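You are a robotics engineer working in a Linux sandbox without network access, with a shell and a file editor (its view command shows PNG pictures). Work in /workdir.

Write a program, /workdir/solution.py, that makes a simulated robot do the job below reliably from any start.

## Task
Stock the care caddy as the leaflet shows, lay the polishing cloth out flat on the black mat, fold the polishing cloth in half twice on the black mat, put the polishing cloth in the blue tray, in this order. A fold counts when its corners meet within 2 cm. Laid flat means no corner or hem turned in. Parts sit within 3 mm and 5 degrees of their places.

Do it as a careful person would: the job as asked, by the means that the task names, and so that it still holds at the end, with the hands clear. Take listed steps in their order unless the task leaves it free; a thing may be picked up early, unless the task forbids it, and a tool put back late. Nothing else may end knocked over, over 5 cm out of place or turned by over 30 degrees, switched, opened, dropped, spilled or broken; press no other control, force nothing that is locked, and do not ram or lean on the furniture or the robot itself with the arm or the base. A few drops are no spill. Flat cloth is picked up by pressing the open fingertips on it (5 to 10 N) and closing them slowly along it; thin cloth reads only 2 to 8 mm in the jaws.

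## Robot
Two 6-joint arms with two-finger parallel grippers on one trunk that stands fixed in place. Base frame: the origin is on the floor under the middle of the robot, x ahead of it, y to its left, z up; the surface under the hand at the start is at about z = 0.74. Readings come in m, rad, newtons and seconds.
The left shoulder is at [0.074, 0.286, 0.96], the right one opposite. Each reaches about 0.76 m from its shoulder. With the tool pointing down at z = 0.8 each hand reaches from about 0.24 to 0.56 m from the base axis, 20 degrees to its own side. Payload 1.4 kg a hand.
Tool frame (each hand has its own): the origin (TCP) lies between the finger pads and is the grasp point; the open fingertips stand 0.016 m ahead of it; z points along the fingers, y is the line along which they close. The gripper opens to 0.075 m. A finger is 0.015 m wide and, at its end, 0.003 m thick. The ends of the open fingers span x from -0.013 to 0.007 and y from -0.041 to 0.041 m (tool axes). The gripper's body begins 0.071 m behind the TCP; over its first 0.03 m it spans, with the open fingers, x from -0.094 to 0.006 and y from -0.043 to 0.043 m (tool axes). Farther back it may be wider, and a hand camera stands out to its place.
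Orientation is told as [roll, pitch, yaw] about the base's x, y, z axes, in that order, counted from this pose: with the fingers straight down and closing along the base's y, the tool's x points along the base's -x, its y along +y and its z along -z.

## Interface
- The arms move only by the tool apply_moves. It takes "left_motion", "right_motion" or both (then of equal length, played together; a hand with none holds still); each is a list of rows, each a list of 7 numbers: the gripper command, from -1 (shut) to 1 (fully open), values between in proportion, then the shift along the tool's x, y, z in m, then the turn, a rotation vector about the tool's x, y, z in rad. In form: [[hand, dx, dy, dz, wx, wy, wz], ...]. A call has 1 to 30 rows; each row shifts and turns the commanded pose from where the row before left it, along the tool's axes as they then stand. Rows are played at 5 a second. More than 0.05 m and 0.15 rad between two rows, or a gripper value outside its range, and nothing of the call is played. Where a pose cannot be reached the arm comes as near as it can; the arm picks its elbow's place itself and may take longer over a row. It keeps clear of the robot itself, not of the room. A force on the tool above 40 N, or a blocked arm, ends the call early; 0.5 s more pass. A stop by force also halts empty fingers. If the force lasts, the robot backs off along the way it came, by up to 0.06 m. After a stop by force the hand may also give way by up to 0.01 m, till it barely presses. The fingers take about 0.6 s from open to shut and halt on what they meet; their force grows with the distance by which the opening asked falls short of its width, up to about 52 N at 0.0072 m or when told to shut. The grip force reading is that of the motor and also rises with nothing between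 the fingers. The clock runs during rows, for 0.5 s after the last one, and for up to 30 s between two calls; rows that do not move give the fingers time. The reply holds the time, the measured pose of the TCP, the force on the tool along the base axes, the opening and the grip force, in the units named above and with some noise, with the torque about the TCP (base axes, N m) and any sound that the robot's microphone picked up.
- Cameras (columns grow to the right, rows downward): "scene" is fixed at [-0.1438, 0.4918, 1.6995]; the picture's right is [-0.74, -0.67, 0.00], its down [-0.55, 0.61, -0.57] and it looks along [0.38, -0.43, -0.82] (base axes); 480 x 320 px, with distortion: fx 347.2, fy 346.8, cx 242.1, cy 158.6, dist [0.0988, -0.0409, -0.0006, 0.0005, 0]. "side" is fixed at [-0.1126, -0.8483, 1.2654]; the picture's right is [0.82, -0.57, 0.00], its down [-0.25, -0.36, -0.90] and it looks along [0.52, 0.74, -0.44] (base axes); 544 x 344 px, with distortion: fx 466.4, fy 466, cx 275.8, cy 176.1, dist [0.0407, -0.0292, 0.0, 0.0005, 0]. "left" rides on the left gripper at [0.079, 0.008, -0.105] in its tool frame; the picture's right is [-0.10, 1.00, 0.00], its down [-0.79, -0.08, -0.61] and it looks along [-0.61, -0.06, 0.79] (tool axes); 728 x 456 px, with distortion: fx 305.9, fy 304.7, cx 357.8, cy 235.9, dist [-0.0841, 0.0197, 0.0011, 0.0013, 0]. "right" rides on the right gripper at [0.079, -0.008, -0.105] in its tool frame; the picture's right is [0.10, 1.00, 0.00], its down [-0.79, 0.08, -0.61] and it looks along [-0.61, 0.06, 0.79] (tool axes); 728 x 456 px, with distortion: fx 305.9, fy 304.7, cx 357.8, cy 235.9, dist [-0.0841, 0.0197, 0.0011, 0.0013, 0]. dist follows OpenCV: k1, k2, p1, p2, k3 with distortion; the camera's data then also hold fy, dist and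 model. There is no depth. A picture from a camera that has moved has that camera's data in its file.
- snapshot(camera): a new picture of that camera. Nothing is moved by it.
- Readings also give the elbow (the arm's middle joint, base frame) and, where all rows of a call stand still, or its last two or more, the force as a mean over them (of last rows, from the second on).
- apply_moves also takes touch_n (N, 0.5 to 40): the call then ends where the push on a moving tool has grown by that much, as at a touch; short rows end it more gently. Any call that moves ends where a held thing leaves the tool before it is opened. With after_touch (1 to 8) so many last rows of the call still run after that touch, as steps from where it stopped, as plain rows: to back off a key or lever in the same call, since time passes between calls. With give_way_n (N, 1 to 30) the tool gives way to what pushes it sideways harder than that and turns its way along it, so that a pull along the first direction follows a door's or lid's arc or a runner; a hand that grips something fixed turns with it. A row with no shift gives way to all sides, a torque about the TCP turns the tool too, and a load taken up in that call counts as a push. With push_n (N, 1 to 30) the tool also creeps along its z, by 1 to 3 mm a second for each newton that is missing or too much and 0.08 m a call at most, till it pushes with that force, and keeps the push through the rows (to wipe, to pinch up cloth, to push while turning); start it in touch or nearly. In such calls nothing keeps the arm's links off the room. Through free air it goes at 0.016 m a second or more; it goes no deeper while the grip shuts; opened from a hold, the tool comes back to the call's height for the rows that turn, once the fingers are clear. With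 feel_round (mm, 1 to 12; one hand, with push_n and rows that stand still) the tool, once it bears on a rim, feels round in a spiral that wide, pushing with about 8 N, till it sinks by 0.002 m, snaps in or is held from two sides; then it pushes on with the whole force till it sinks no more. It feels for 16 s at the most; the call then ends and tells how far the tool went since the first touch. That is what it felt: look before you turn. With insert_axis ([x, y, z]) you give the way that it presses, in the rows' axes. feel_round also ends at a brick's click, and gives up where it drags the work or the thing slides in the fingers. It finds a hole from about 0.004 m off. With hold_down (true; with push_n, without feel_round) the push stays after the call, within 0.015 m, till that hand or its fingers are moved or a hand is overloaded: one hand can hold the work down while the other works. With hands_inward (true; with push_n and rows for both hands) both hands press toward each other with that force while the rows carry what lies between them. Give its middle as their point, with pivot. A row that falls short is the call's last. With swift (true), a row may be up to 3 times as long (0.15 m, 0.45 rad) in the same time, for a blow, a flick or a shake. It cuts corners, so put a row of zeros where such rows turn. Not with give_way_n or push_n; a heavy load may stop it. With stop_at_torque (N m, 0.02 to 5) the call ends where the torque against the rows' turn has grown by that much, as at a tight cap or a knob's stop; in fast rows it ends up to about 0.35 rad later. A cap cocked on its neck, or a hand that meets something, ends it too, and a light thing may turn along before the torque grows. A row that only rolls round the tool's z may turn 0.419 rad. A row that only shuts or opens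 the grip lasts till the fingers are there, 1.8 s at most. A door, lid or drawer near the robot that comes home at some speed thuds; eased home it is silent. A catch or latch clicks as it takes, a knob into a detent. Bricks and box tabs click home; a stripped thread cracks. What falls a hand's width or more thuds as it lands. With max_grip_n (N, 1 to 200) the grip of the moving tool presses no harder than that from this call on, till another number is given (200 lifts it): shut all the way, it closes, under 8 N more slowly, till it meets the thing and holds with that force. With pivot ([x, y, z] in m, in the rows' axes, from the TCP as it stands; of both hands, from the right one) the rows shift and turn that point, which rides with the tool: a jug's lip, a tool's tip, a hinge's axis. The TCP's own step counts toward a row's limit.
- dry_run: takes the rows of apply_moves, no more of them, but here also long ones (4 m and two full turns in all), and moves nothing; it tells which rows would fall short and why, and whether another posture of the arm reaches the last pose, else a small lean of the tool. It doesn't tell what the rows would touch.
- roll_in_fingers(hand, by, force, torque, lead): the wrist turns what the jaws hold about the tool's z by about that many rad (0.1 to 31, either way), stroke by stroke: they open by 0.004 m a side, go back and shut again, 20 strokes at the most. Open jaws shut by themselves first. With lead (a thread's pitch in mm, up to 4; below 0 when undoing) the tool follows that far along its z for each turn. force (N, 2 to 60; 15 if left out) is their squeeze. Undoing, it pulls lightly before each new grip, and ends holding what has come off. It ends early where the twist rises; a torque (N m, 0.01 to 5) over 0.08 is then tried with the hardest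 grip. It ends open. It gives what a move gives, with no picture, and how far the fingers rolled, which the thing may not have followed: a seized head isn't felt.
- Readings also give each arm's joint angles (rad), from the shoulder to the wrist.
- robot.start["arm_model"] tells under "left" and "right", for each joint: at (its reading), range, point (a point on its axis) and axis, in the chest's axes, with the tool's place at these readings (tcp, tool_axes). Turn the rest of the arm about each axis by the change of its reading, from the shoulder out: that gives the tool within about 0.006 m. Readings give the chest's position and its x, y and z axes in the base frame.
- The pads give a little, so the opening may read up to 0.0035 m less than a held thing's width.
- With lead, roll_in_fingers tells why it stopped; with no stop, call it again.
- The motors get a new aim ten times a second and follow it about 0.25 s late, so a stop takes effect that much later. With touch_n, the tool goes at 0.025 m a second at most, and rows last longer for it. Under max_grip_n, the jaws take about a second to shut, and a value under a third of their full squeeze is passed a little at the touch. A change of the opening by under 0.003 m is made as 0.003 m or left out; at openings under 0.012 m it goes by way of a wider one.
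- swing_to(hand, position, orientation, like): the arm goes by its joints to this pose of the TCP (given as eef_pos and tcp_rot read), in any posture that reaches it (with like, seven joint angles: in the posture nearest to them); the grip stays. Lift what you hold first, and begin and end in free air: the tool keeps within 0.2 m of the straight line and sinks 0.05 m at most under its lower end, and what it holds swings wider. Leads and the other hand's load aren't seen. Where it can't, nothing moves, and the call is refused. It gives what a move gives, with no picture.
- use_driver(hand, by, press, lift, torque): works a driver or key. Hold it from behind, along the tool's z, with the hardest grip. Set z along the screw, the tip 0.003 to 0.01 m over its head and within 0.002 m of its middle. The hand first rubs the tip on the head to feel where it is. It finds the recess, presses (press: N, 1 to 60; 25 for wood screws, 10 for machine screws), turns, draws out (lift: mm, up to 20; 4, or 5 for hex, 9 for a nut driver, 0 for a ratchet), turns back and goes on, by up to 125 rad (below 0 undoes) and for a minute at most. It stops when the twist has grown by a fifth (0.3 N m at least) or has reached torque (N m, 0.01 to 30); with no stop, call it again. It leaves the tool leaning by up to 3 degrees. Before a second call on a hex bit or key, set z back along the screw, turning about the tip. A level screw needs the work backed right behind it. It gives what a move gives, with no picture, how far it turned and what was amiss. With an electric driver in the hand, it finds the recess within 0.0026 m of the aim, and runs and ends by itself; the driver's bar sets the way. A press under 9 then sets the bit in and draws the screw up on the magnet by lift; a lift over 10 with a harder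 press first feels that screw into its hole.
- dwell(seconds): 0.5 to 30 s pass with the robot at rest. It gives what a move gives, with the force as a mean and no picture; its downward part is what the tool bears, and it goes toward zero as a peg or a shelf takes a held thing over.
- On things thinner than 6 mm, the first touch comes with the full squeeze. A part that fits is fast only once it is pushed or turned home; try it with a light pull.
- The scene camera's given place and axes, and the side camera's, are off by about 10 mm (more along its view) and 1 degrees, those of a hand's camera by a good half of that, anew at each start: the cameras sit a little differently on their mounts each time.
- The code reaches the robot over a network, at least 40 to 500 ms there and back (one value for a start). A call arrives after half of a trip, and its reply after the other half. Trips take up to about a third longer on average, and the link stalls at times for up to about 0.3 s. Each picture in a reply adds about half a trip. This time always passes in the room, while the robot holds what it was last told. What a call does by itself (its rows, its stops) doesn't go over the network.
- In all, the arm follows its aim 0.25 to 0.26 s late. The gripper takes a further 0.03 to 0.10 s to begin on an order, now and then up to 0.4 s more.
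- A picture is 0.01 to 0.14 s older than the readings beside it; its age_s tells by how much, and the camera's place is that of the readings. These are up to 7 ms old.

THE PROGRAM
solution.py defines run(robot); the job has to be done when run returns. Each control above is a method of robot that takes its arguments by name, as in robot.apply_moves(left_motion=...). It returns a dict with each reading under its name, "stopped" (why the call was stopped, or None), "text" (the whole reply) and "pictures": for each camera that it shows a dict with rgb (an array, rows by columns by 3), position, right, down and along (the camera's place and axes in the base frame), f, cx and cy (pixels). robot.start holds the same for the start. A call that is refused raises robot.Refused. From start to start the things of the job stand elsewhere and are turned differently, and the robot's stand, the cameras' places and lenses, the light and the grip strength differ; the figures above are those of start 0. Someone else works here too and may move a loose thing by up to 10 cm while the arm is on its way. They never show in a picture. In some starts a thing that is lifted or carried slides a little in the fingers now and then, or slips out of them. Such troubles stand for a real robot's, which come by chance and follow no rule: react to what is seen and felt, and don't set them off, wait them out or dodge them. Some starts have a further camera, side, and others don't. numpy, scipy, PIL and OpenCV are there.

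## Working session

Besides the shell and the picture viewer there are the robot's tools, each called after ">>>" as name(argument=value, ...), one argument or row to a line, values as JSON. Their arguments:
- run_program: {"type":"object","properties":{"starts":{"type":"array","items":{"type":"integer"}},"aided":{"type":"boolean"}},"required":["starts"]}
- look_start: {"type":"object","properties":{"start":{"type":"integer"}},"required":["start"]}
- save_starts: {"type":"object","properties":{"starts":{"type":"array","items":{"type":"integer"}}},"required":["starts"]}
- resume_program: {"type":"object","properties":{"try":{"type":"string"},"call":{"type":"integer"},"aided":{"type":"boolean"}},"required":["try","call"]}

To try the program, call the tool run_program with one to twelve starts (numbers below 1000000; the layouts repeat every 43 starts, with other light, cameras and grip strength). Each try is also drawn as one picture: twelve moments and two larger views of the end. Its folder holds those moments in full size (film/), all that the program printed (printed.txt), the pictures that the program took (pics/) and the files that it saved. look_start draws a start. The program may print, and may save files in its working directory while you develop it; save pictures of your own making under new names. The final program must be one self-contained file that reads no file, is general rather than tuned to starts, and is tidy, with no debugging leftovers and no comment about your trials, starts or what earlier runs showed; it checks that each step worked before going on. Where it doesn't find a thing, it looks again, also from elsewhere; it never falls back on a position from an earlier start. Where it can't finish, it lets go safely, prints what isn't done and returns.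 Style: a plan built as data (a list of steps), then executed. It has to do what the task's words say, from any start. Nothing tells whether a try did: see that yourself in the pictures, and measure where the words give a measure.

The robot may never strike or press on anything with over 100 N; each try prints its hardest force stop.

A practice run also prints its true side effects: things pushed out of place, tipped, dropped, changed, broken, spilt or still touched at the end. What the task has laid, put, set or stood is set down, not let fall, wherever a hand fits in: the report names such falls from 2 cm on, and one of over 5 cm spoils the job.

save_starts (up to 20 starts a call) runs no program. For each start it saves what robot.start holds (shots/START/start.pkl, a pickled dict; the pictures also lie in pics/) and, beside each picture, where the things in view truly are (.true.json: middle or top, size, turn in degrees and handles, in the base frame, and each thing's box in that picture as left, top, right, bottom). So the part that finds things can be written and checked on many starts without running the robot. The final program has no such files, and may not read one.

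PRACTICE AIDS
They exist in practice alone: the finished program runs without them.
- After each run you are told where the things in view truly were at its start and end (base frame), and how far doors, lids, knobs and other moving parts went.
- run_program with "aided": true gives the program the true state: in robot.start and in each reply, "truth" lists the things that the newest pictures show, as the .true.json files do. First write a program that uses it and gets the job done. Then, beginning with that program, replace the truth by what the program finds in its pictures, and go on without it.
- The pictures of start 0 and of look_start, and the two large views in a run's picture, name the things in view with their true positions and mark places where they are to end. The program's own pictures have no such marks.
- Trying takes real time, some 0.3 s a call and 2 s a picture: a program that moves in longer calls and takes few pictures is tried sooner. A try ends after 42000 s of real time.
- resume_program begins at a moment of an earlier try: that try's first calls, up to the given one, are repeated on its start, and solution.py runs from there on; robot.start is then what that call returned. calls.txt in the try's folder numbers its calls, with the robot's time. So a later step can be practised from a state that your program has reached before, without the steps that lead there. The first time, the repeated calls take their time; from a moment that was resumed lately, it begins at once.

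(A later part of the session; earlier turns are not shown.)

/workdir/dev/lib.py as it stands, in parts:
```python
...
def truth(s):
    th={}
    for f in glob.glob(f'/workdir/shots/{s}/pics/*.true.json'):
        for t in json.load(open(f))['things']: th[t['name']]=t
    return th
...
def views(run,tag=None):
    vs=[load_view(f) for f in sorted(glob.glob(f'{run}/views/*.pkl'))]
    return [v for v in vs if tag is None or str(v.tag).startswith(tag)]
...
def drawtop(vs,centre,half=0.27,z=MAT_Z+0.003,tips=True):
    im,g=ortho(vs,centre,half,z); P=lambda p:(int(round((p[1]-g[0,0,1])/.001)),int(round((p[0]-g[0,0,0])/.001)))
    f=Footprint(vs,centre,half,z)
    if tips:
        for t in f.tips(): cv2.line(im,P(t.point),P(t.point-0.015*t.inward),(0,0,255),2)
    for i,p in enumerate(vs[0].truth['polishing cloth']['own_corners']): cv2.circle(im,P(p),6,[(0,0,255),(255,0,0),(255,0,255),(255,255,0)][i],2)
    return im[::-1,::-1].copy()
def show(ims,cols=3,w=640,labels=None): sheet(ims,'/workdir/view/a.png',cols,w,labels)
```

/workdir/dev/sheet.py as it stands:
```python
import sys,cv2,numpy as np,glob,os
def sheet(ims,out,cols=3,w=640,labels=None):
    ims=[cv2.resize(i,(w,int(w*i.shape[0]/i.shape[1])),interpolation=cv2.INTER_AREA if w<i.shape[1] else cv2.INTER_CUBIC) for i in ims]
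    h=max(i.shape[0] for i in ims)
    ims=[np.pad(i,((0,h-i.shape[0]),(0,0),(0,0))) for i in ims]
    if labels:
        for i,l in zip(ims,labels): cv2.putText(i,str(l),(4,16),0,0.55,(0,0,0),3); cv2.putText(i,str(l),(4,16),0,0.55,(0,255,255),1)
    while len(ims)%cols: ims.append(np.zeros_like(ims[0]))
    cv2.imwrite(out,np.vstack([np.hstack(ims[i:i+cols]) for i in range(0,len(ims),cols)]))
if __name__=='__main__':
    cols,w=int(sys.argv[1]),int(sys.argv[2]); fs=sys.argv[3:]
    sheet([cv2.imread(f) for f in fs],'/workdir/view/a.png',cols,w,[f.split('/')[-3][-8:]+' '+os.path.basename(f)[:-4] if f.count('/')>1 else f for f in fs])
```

View /workdir/view/a.png

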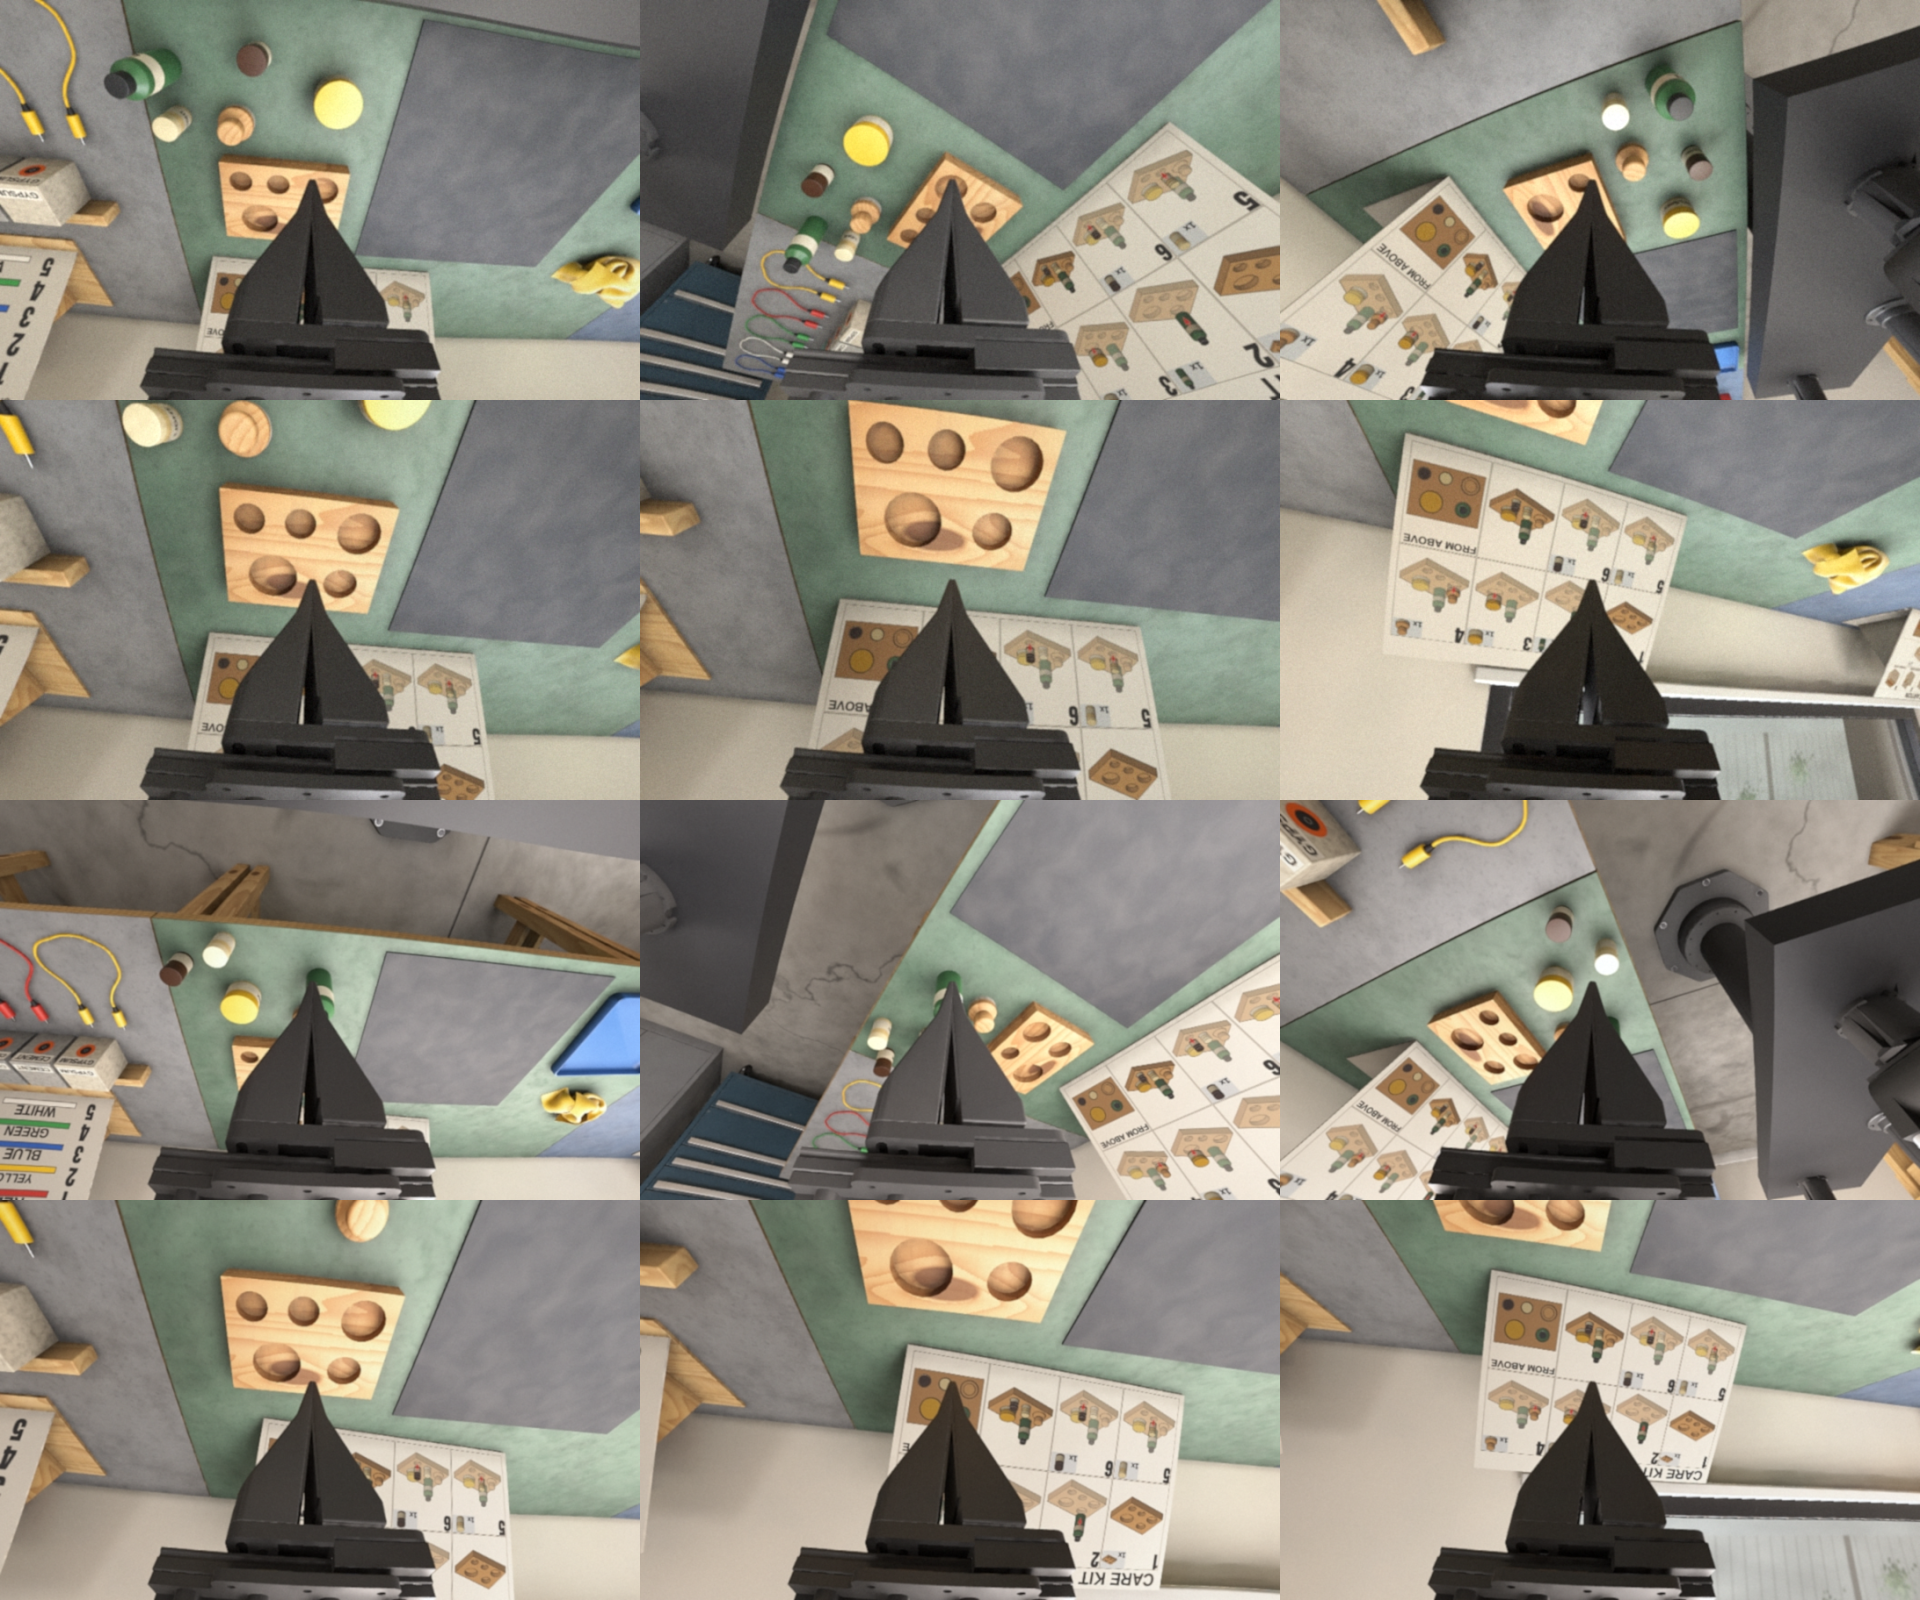

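```bash
cd /workdir && cat > dev/t.py <<'E'
from lib import *
ims=[];lab=[]
for s in (0,1,2,5,9,10,13,14,17,21,31,39):
    v=views(f'runs/010_start{s}','leaflet')[0]; ims.append(v.rgb[::-1,::-1,::-1][110:456,200:660]); lab.append(s)
show(ims,4,500,lab)
E
./py dev/t.py
```

```text
(no output)
```

View /workdir/view/a.png

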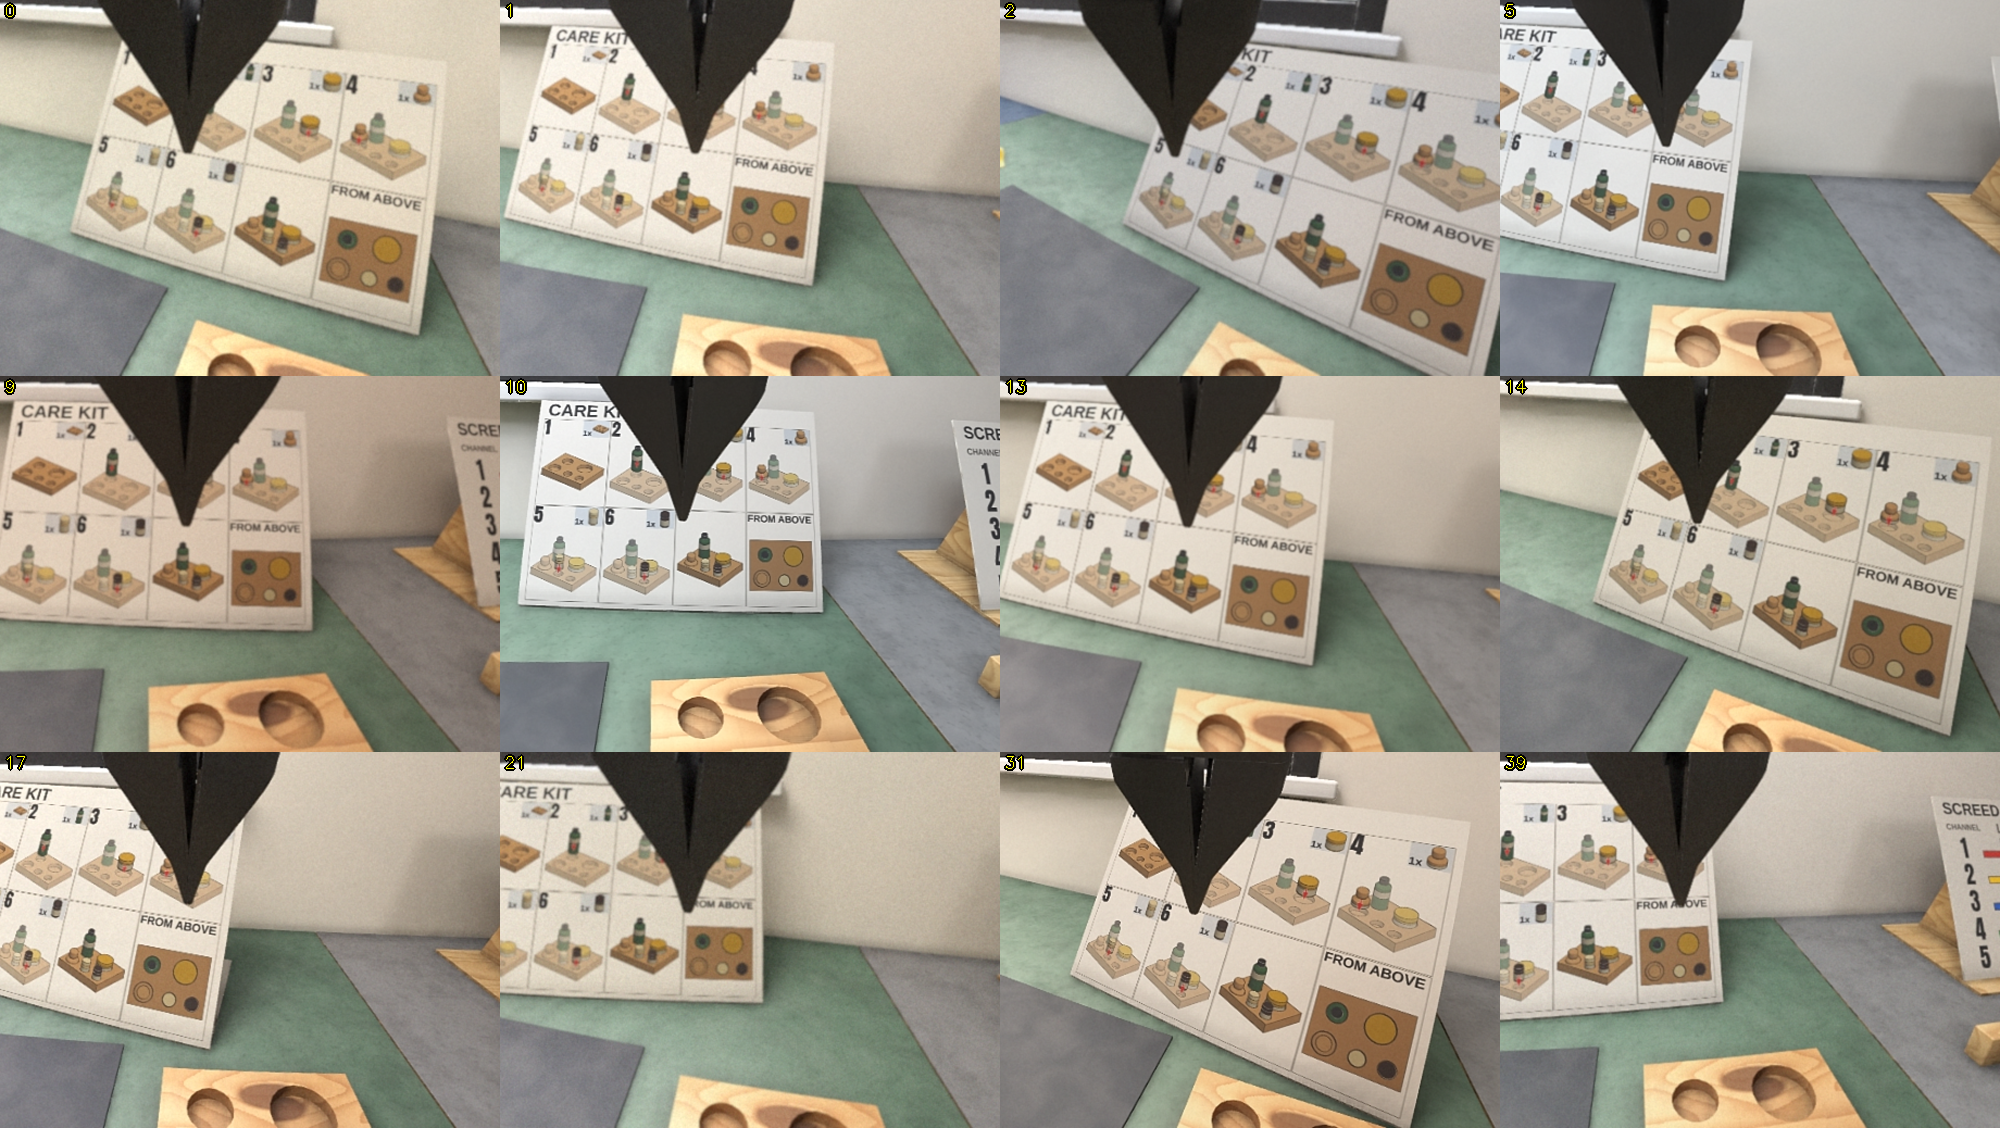

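```bash
cd /workdir && cat dev/x_cloth3.py && cat dev/fake.py && cat dev/summ2.py; cat > dev/t.py <<'E'
from lib import *
ims=[];lab=[]
for s in (0,1,2,3,4,5,8,9,10,11):
    vs=views(f'runs/009_start{s}'); tags=[]
    for v in vs:
        if v.tag not in tags: tags.append(v.tag)
    print(s,tags)
    for t in [t for t in tags if t.startswith('over')][:4]:
        w=[v for v in vs if v.tag==t]; ims.append(drawtop(w,w[0].mat,0.25)); lab.append(f'{s} {t}')
show(ims,8,250,lab)
E
./py dev/t.py
```

```text
def corners(): return np.array(TR()['own_corners'])
def report(c, t):
    k = corners(); say(t, 'L', tips_of(c.pose('left')), c.hands['left'].width, 'R', tips_of(c.pose('right')), c.hands['right'].width, k.tolist(), TR()['lies_open'])
def at_tips(pose): return shifted(pose, pose[:3,3]-tips_of(pose))
def other(side): return SIDES[1-SIDES.index(side)]
def balls(c, side, pose):
    arm = c.hands[side].arm; q = arm.solve(pose, arm.at)
    return None if q is None else arm_balls(arm, q)
def off_platform(pose):
    cam = apply(pose, HAND_BALLS[-1, :3]); return cam[0] > 0.16 or cam[2] > 0.875
def pinch_poses(c, side, p, wish):
    out = []
    r = c.radial(side, p)
    for off in np.radians([0, 15, -15, 30, -30, 45, -45, 65, -65, 90]):
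        for flip in (0, math.pi):
            yaw = wish + off + flip
            if abs(wrap(yaw - r)) > 1.9: continue
            for lean in np.radians(np.arange(0, 41, 8)):
                X = at_tips(frame(tool_axes(yaw, lean), p))
                if off_platform(X) and c.reaches(side, shifted(X, [0,0,0.07])) and c.reaches(side, shifted(X, [0,0,-0.01])):
                    out.append((abs(off) + 0.6*lean + 0.1*abs(wrap(yaw-r)), X, balls(c, side, X))); break
    return sorted(out, key=lambda o: o[0])
def park(c, side):
    h = c.hands[side]; return c.stance(side, [0.29, c.mat.place[1]+h.sign*0.24, 0.99], 0.1)
def overview(c):
    m = c.mat.place; goals = {}
    for s, h in c.hands.items():
        p = [min(m[0], 0.40), m[1]+h.sign*0.16, 0.99]
        want = heading(m[:2] + [0.02, 0] - p[:2])
        goals[s] = c.stance(s, p, 0, 0, np.clip(wrap(c.radial(s, p) - want), -1.7, 1.7))
    c.move(goals, {s: -1 for s in SIDES}, rest=1)
    return Footprint([c.look(s) for s in SIDES], m, 0.27, MAT_Z + 0.003)
def spot(tip, mode, depth=0.02): return tip.point*[1,1,0] + depth*tip.inward + [0,0,MAT_Z]
def wish(tip, mode): return heading(tip.inward) + (math.pi/2 if mode == 'along' else 0)
def plan_pair(c, a, b, mode, cache):
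    best = None
    for l, r in ((a, b), (b, a)):
        if l.point[1] < r.point[1] - 0.03: continue
        opts = []
        for s, t in (('left', l), ('right', r)):
            if (s, id(t)) not in cache: cache[s, id(t)] = pinch_poses(c, s, spot(t, mode), wish(t, mode))
            opts.append(cache[s, id(t)])
        for ca, A, ba in opts[0]:
            for cb, B, bb in opts[1]:
                if (best is None or ca+cb < best[0]) and clearance(ba, bb) > 0.012: best = (ca+cb, dict(left=A, right=B), dict(left=l, right=r))
    return best
def pinch(c, poses, tips, mode, width=0.04):
    c.move({s: [shifted(X, [0,0,0.07])] for s, X in poses.items()}, {s: grip_for(width) for s in poses}, rest=1)
    tag('pre')
    for s in list(poses):
        f = Footprint([c.look(s)], tips[s].point, 0.09, tips[s].point[2])
        near = [t for t in f.tips() if np.linalg.norm(t.point-tips[s].point) < 0.025]
        if near:
            d = (min(near, key=lambda t: np.linalg.norm(t.point-tips[s].point)).point - tips[s].point)*[1,1,0]; say('refine', s, d); poses[s] = shifted(poses[s], d)
    c.move({s: [shifted(X, [0,0,0.03]), shifted(X, [0,0,0.004])] for s, X in poses.items()}, speed=0.12)
    g = grip_for(width)
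    c.rig.play({s: [(c.hands[s].goal, x) for x in [g]*4 + list(np.linspace(g, -1, 7)[1:]) + [-1]] for s in poses}, push_n=6)
    report(c, 'pinched')
    c.shift({s: [0,0,0.06] for s in poses}, speed=0.15); report(c, 'lifted')
def hold(c, side, p, yaw, lean=0):
    r = c.radial(side, p)
    for l in np.radians(np.arange(lean, 81, 5)):
        X = at_tips(frame(rot(-l*level(r+math.pi/2)) @ tool_axes(yaw), p))
        if c.reaches(side, X): return X
    raise Trouble('hold %s %s' % (side, p))
def spread_and_lay(c, mode):
    m = c.mat.place
    d = np.linalg.norm(tips_of(c.pose('left')) - tips_of(c.pose('right')))
    yaws = {s: -h.sign*(0.7 if mode == 'across' else 1.2) for s, h in c.hands.items()}
    def both(x, z, d, lean=0): return {s: hold(c, s, [x, m[1]+h.sign*d/2, z], yaws[s], lean) for s, h in c.hands.items()}
    x0 = min(m[0]+0.10, 0.50)
    d = max(0.9*d, 0.16)
    c.move(both(m[0], 0.92, d, 15)); c.move(both(x0, 1.04, d, 35), rest=1); report(c, 'up')
    for i in range(12):
        before = np.linalg.norm(tips_of(c.pose('left')) - tips_of(c.pose('right')))
        stop = c.shift({s: [0, h.sign*0.0125, 0] for s, h in c.hands.items()}, speed=0.07)
        now = np.linalg.norm(tips_of(c.pose('left')) - tips_of(c.pose('right')))
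        say('  spread %.3f +%.3f' % (now, now-before), c.hands['left'].force, c.hands['right'].force, c.hands['left'].width, c.hands['right'].width)
        if stop or now - before < 0.013 or min(h.width for h in c.hands.values()) < 0.0005: break
    d = now - 0.004; report(c, 'taut'); tag('taut'); c.look('left'); c.rig.picture('scene')
    x1 = max(m[0]-0.125, 0.235)
    steps = [both(x0+0.03, 1.01, d, 35), both(x0, 0.94, d, 25), both(x0-0.05, 0.89, d, 15), both((x0-0.05+x1)/2, 0.82, d, 5), both(x1+0.02, 0.77, d), both(x1, 0.752, d)]
    c.move({s: [g[s] for g in steps] for s in SIDES}, speed=0.15); report(c, 'laid')
    c.set_grips({s: grip_for(0.03) for s in SIDES}); c.shift({s: [0,h.sign*0.01,0.08] for s, h in c.hands.items()})
def kite(c, side):
    m = c.mat.place; sg = c.hands[side].sign
    a = np.r_[m[:2], 0]; d = unit([-0.55, -sg*0.83, 0])
    pts = [a - 0.17*d + [0,0,1.10], a - 0.13*d + [0,0,1.02], a - 0.02*d + [0,0,0.97], a + 0.08*d + [0,0,0.86], a + 0.16*d + [0,0,0.76]]
    c.move({side: [c.stance(side, p) for p in pts]}, speed=0.18)
    c.set_grips({side: grip_for(0.04)}); c.shift({side: [0,0,0.08]})
def experiment(c, mode):
    m = c.mat.place
    k = corners(); mid = np.array(TR()['centre'])
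    c.move({'left': c.stance('left', [mid[0]-0.10, mid[1], 0.93]), 'right': park(c, 'right')}, {s: -1 for s in SIDES}); tag('heap')
    f = Footprint([c.look('left')], mid, 0.2, TABLE_Z + 0.01)
    t = min(f.tips(), key=lambda t: np.linalg.norm(t.point-k[1]))
    pinch(c, dict(left=pinch_poses(c, 'left', spot(t, mode), wish(t, mode))[0][1]), dict(left=t), mode)
    p = tips_of(c.pose('left')); c.move({'left': c.stance('left', [p[0]-0.06, p[1], 0.98])}); kite(c, 'left')
    for it in range(6):
        tag('over'); f = overview(c); report(c, 'OVER %d area %.4f' % (it, f.area))
        if it == 5: break
        k = corners(); tips = f.tips()
        for t in tips:
            dist = np.linalg.norm((k - t.point)[:, :2], axis=1); t.id = int(np.argmin(dist)) if dist.min() < 0.02 else None
            say('   tip', t.point[:2], 'ang %.0f blunt %.0f' % (np.degrees(t.angle), np.degrees(t.blunt)), t.arms, t.id, dist.min().round(3))
        pairs = []
        for i, a in enumerate(tips):
            for b in tips[:i]:
                dist = np.linalg.norm(a.point-b.point); n = (a.id is not None) + (b.id is not None)
                if dist < 0.08: continue
                good = sum(1 - min(1, abs(t.angle-1.57)/0.7) for t in (a, b))*0.2
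                pairs.append((n + (n == 2 and (a.id-b.id) % 2) + dist + good, a, b))
        cache = {}; plan = None
        for score, a, b in sorted(pairs, key=lambda p: -p[0]):
            plan = plan_pair(c, a, b, mode, cache); say('  pair', a.id, b.id, round(score, 2), plan and round(plan[0], 2))
            if plan: break
        if not plan: raise Trouble('no pair')
        pinch(c, plan[1], plan[2], mode); spread_and_lay(c, mode)
def probe(c):
    h = c.hands['left']
    for lean, yaw in ((0, 0), (0, -45), (0, -90), (20, 0)):
        X = frame(tool_axes(math.radians(yaw), math.radians(lean)), [0.32, 0.1, 0.765]); rows = []; last = h.aim
        for x in np.arange(0.32, 0.15, -0.01):
            X = X.copy(); X[0, 3] = x; st = inverse(last) @ X; last = X; rows.append([1.0, *map(float, st[:3,3]), *map(float, rotvec(st[:3,:3]))])
        say('probe', lean, yaw, c.rig.robot.dry_run(left_motion=rows)['text'][:700])
def run(robot):
    robot = Spy(robot); c = Cell(robot); tag('survey')
    c.survey(); say('mat', c.mat.place, TR('black mat')['top'])
    n = int(os.getcwd().split('start')[-1])
    try:
        if n == 0: probe(c)
    except Exception: say(traceback.format_exc())
    try: experiment(c, 'along' if n % 2 else 'across')
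    except Exception: say(traceback.format_exc())
"""kinematic stand-in for the robot, to catch slips in the code before a real run"""
import sys,pickle,json,glob,os,numpy as np,importlib.util
s=int(sys.argv[1]); os.makedirs(f'/tmp/fake/start{s}',exist_ok=True); os.chdir(f'/tmp/fake/start{s}')
sp=importlib.util.spec_from_file_location('solution','/workdir/solution.py'); S=importlib.util.module_from_spec(sp); sys.modules['solution']=S; sp.loader.exec_module(S)
st=pickle.load(open(f'/workdir/shots/{s}/start.pkl','rb')); th={}
for f in glob.glob(f'/workdir/shots/{s}/pics/*.true.json'):
    for t in json.load(open(f))['things']: th[t['name']]=t
st['truth']=list(th.values())
class R:
    Refused=RuntimeError; start=st
    def __init__(s):
        s.K={k:S.Kinematics(st,k) for k in S.SIDES}; s.p={k:s.K[k].tool for k in S.SIDES}; s.q={k:s.K[k].at for k in S.SIDES}; s.r=dict(st); s.t=0
    def apply_moves(s,**kw):
        for k in S.SIDES:
            for row in kw.get(k+'_motion',[]):
                assert np.linalg.norm(row[1:4])<=0.05 and np.linalg.norm(row[4:])<=0.15 and abs(row[0])<=1,row
                s.p[k]=s.p[k]@S.nudge(np.array(row[1:])); q=s.K[k].solve(s.p[k],s.q[k],0)
                if q is None: print('unreachable row',k,s.p[k][:3,3].round(2))
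                else: s.q[k]=q
                s.r[k+'_gripper_width']=max(0.003,(row[0]+1)/2*0.075)
            s.r[k+'_eef_pos']=s.p[k][:3,3]; s.r[k+'_tcp_rot']=S.Rotation.from_matrix(s.p[k][:3,:3]@S.FINGERS_DOWN).as_euler('xyz'); s.r[k+'_joint angles']=np.insert(s.q[k],2,0)
        s.t+=0.6+0.2*max(len(v) for k,v in kw.items() if 'motion' in k); s.r['t']=round(s.t,1); s.r.pop('arm_model',None)
        return dict(s.r)
    def snapshot(s,camera):
        pic=dict(st['pictures'].get(camera,st['pictures']['scene']))
        if camera in S.SIDES:
            v=S.View(pic); v.pose=s.p[camera]@S.inverse(s.K[camera].tool)@v.told
            pic.update(position=v.pose[:3,3],right=v.pose[:3,0],down=v.pose[:3,1],along=v.pose[:3,2])
            if not hasattr(s,'rays'): s.rays=v.local_rays(np.stack(np.meshgrid(np.arange(v.width),np.arange(v.height)),-1))
            r=s.rays@v.pose[:3,:3].T; P=v.pose[:3,3]+r*((0.744-v.pose[2,3])/np.minimum(r[...,2:],-1e-6))
            im=np.zeros((v.height,v.width,3),np.uint8); im[:]=(110,150,120); m=np.array(th['black mat']['top'])
            im[(abs(P-m)[...,:2]<S.MAT_HALF).all(-1)]=(110,110,115)
            if S._STATE.get('tag')!='survey':
                im[(abs(P-m)[...,:2]<0.125).all(-1)]=(240,200,90); im[(abs(P-th['polishing cloth']['centre'])[...,:2]<0.06).all(-1)]=(240,200,90)
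            pic['rgb']=im
        return dict(pictures={camera:pic},stopped=None)
    def dry_run(s,**kw): return dict(text='all rows can be reached')
S.run(R()); print(open('log.txt').read()[-int(sys.argv[2]) if len(sys.argv)>2 else -1200:])
import json,glob,pickle,os
import numpy as np
for s in sorted(int(x) for x in os.listdir('shots')):
    st=pickle.load(open(f'shots/{s}/start.pkl','rb'))
    th={}
    for f in glob.glob(f'shots/{s}/pics/*.true.json'):
        for t in json.load(open(f))['things']: th[t['name']]=t
    g=lambda n:(np.round(th[n].get('centre',th[n].get('top'))[:2],2).tolist() if n in th else None)
    y=lambda n:(th[n].get('yaw') if n in th else None)
    print(s, 'side' in st['pictures'], 'mat',g('black mat'),y('black mat'),'cad',g('care caddy'),y('care caddy'),'cloth',g('polishing cloth'),'tray',g('blue tray'),'leaf',g('leaflet'),y('leaflet'), len(th))
0 ['survey', 'heap', 'pre', 'over', 'taut']
1 ['survey', 'heap']
2 ['survey', 'heap', 'pre', 'over', 'taut']
3 ['survey', 'heap', 'pre', 'over', 'taut']
4 ['survey', 'heap', 'pre', 'over', 'taut']
5 ['survey', 'heap', 'pre', 'over']
8 ['survey', 'heap', 'pre', 'over']
9 ['survey', 'heap', 'pre', 'over', 'taut']
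10 ['survey', 'heap', 'pre', 'over', 'taut']
11 ['survey', 'heap', 'pre', 'over', 'taut']
```

```bash
cd /workdir && cat > dev/t.py <<'E'
from lib import *
ims=[];lab=[]
for s in (0,2,3,4,5,8,9,10,11):
    vs=views(f'runs/009_start{s}','over')
    for i in range(0,len(vs)-1,2):
        w=vs[i:i+2]; ims.append(drawtop(w,w[0].mat,0.22)); lab.append(f"{s} {i//2} {w[0].truth['polishing cloth']['lies_open']}")
show(ims,7,285,lab)
E
./py dev/t.py
```

```text
(no output)
```

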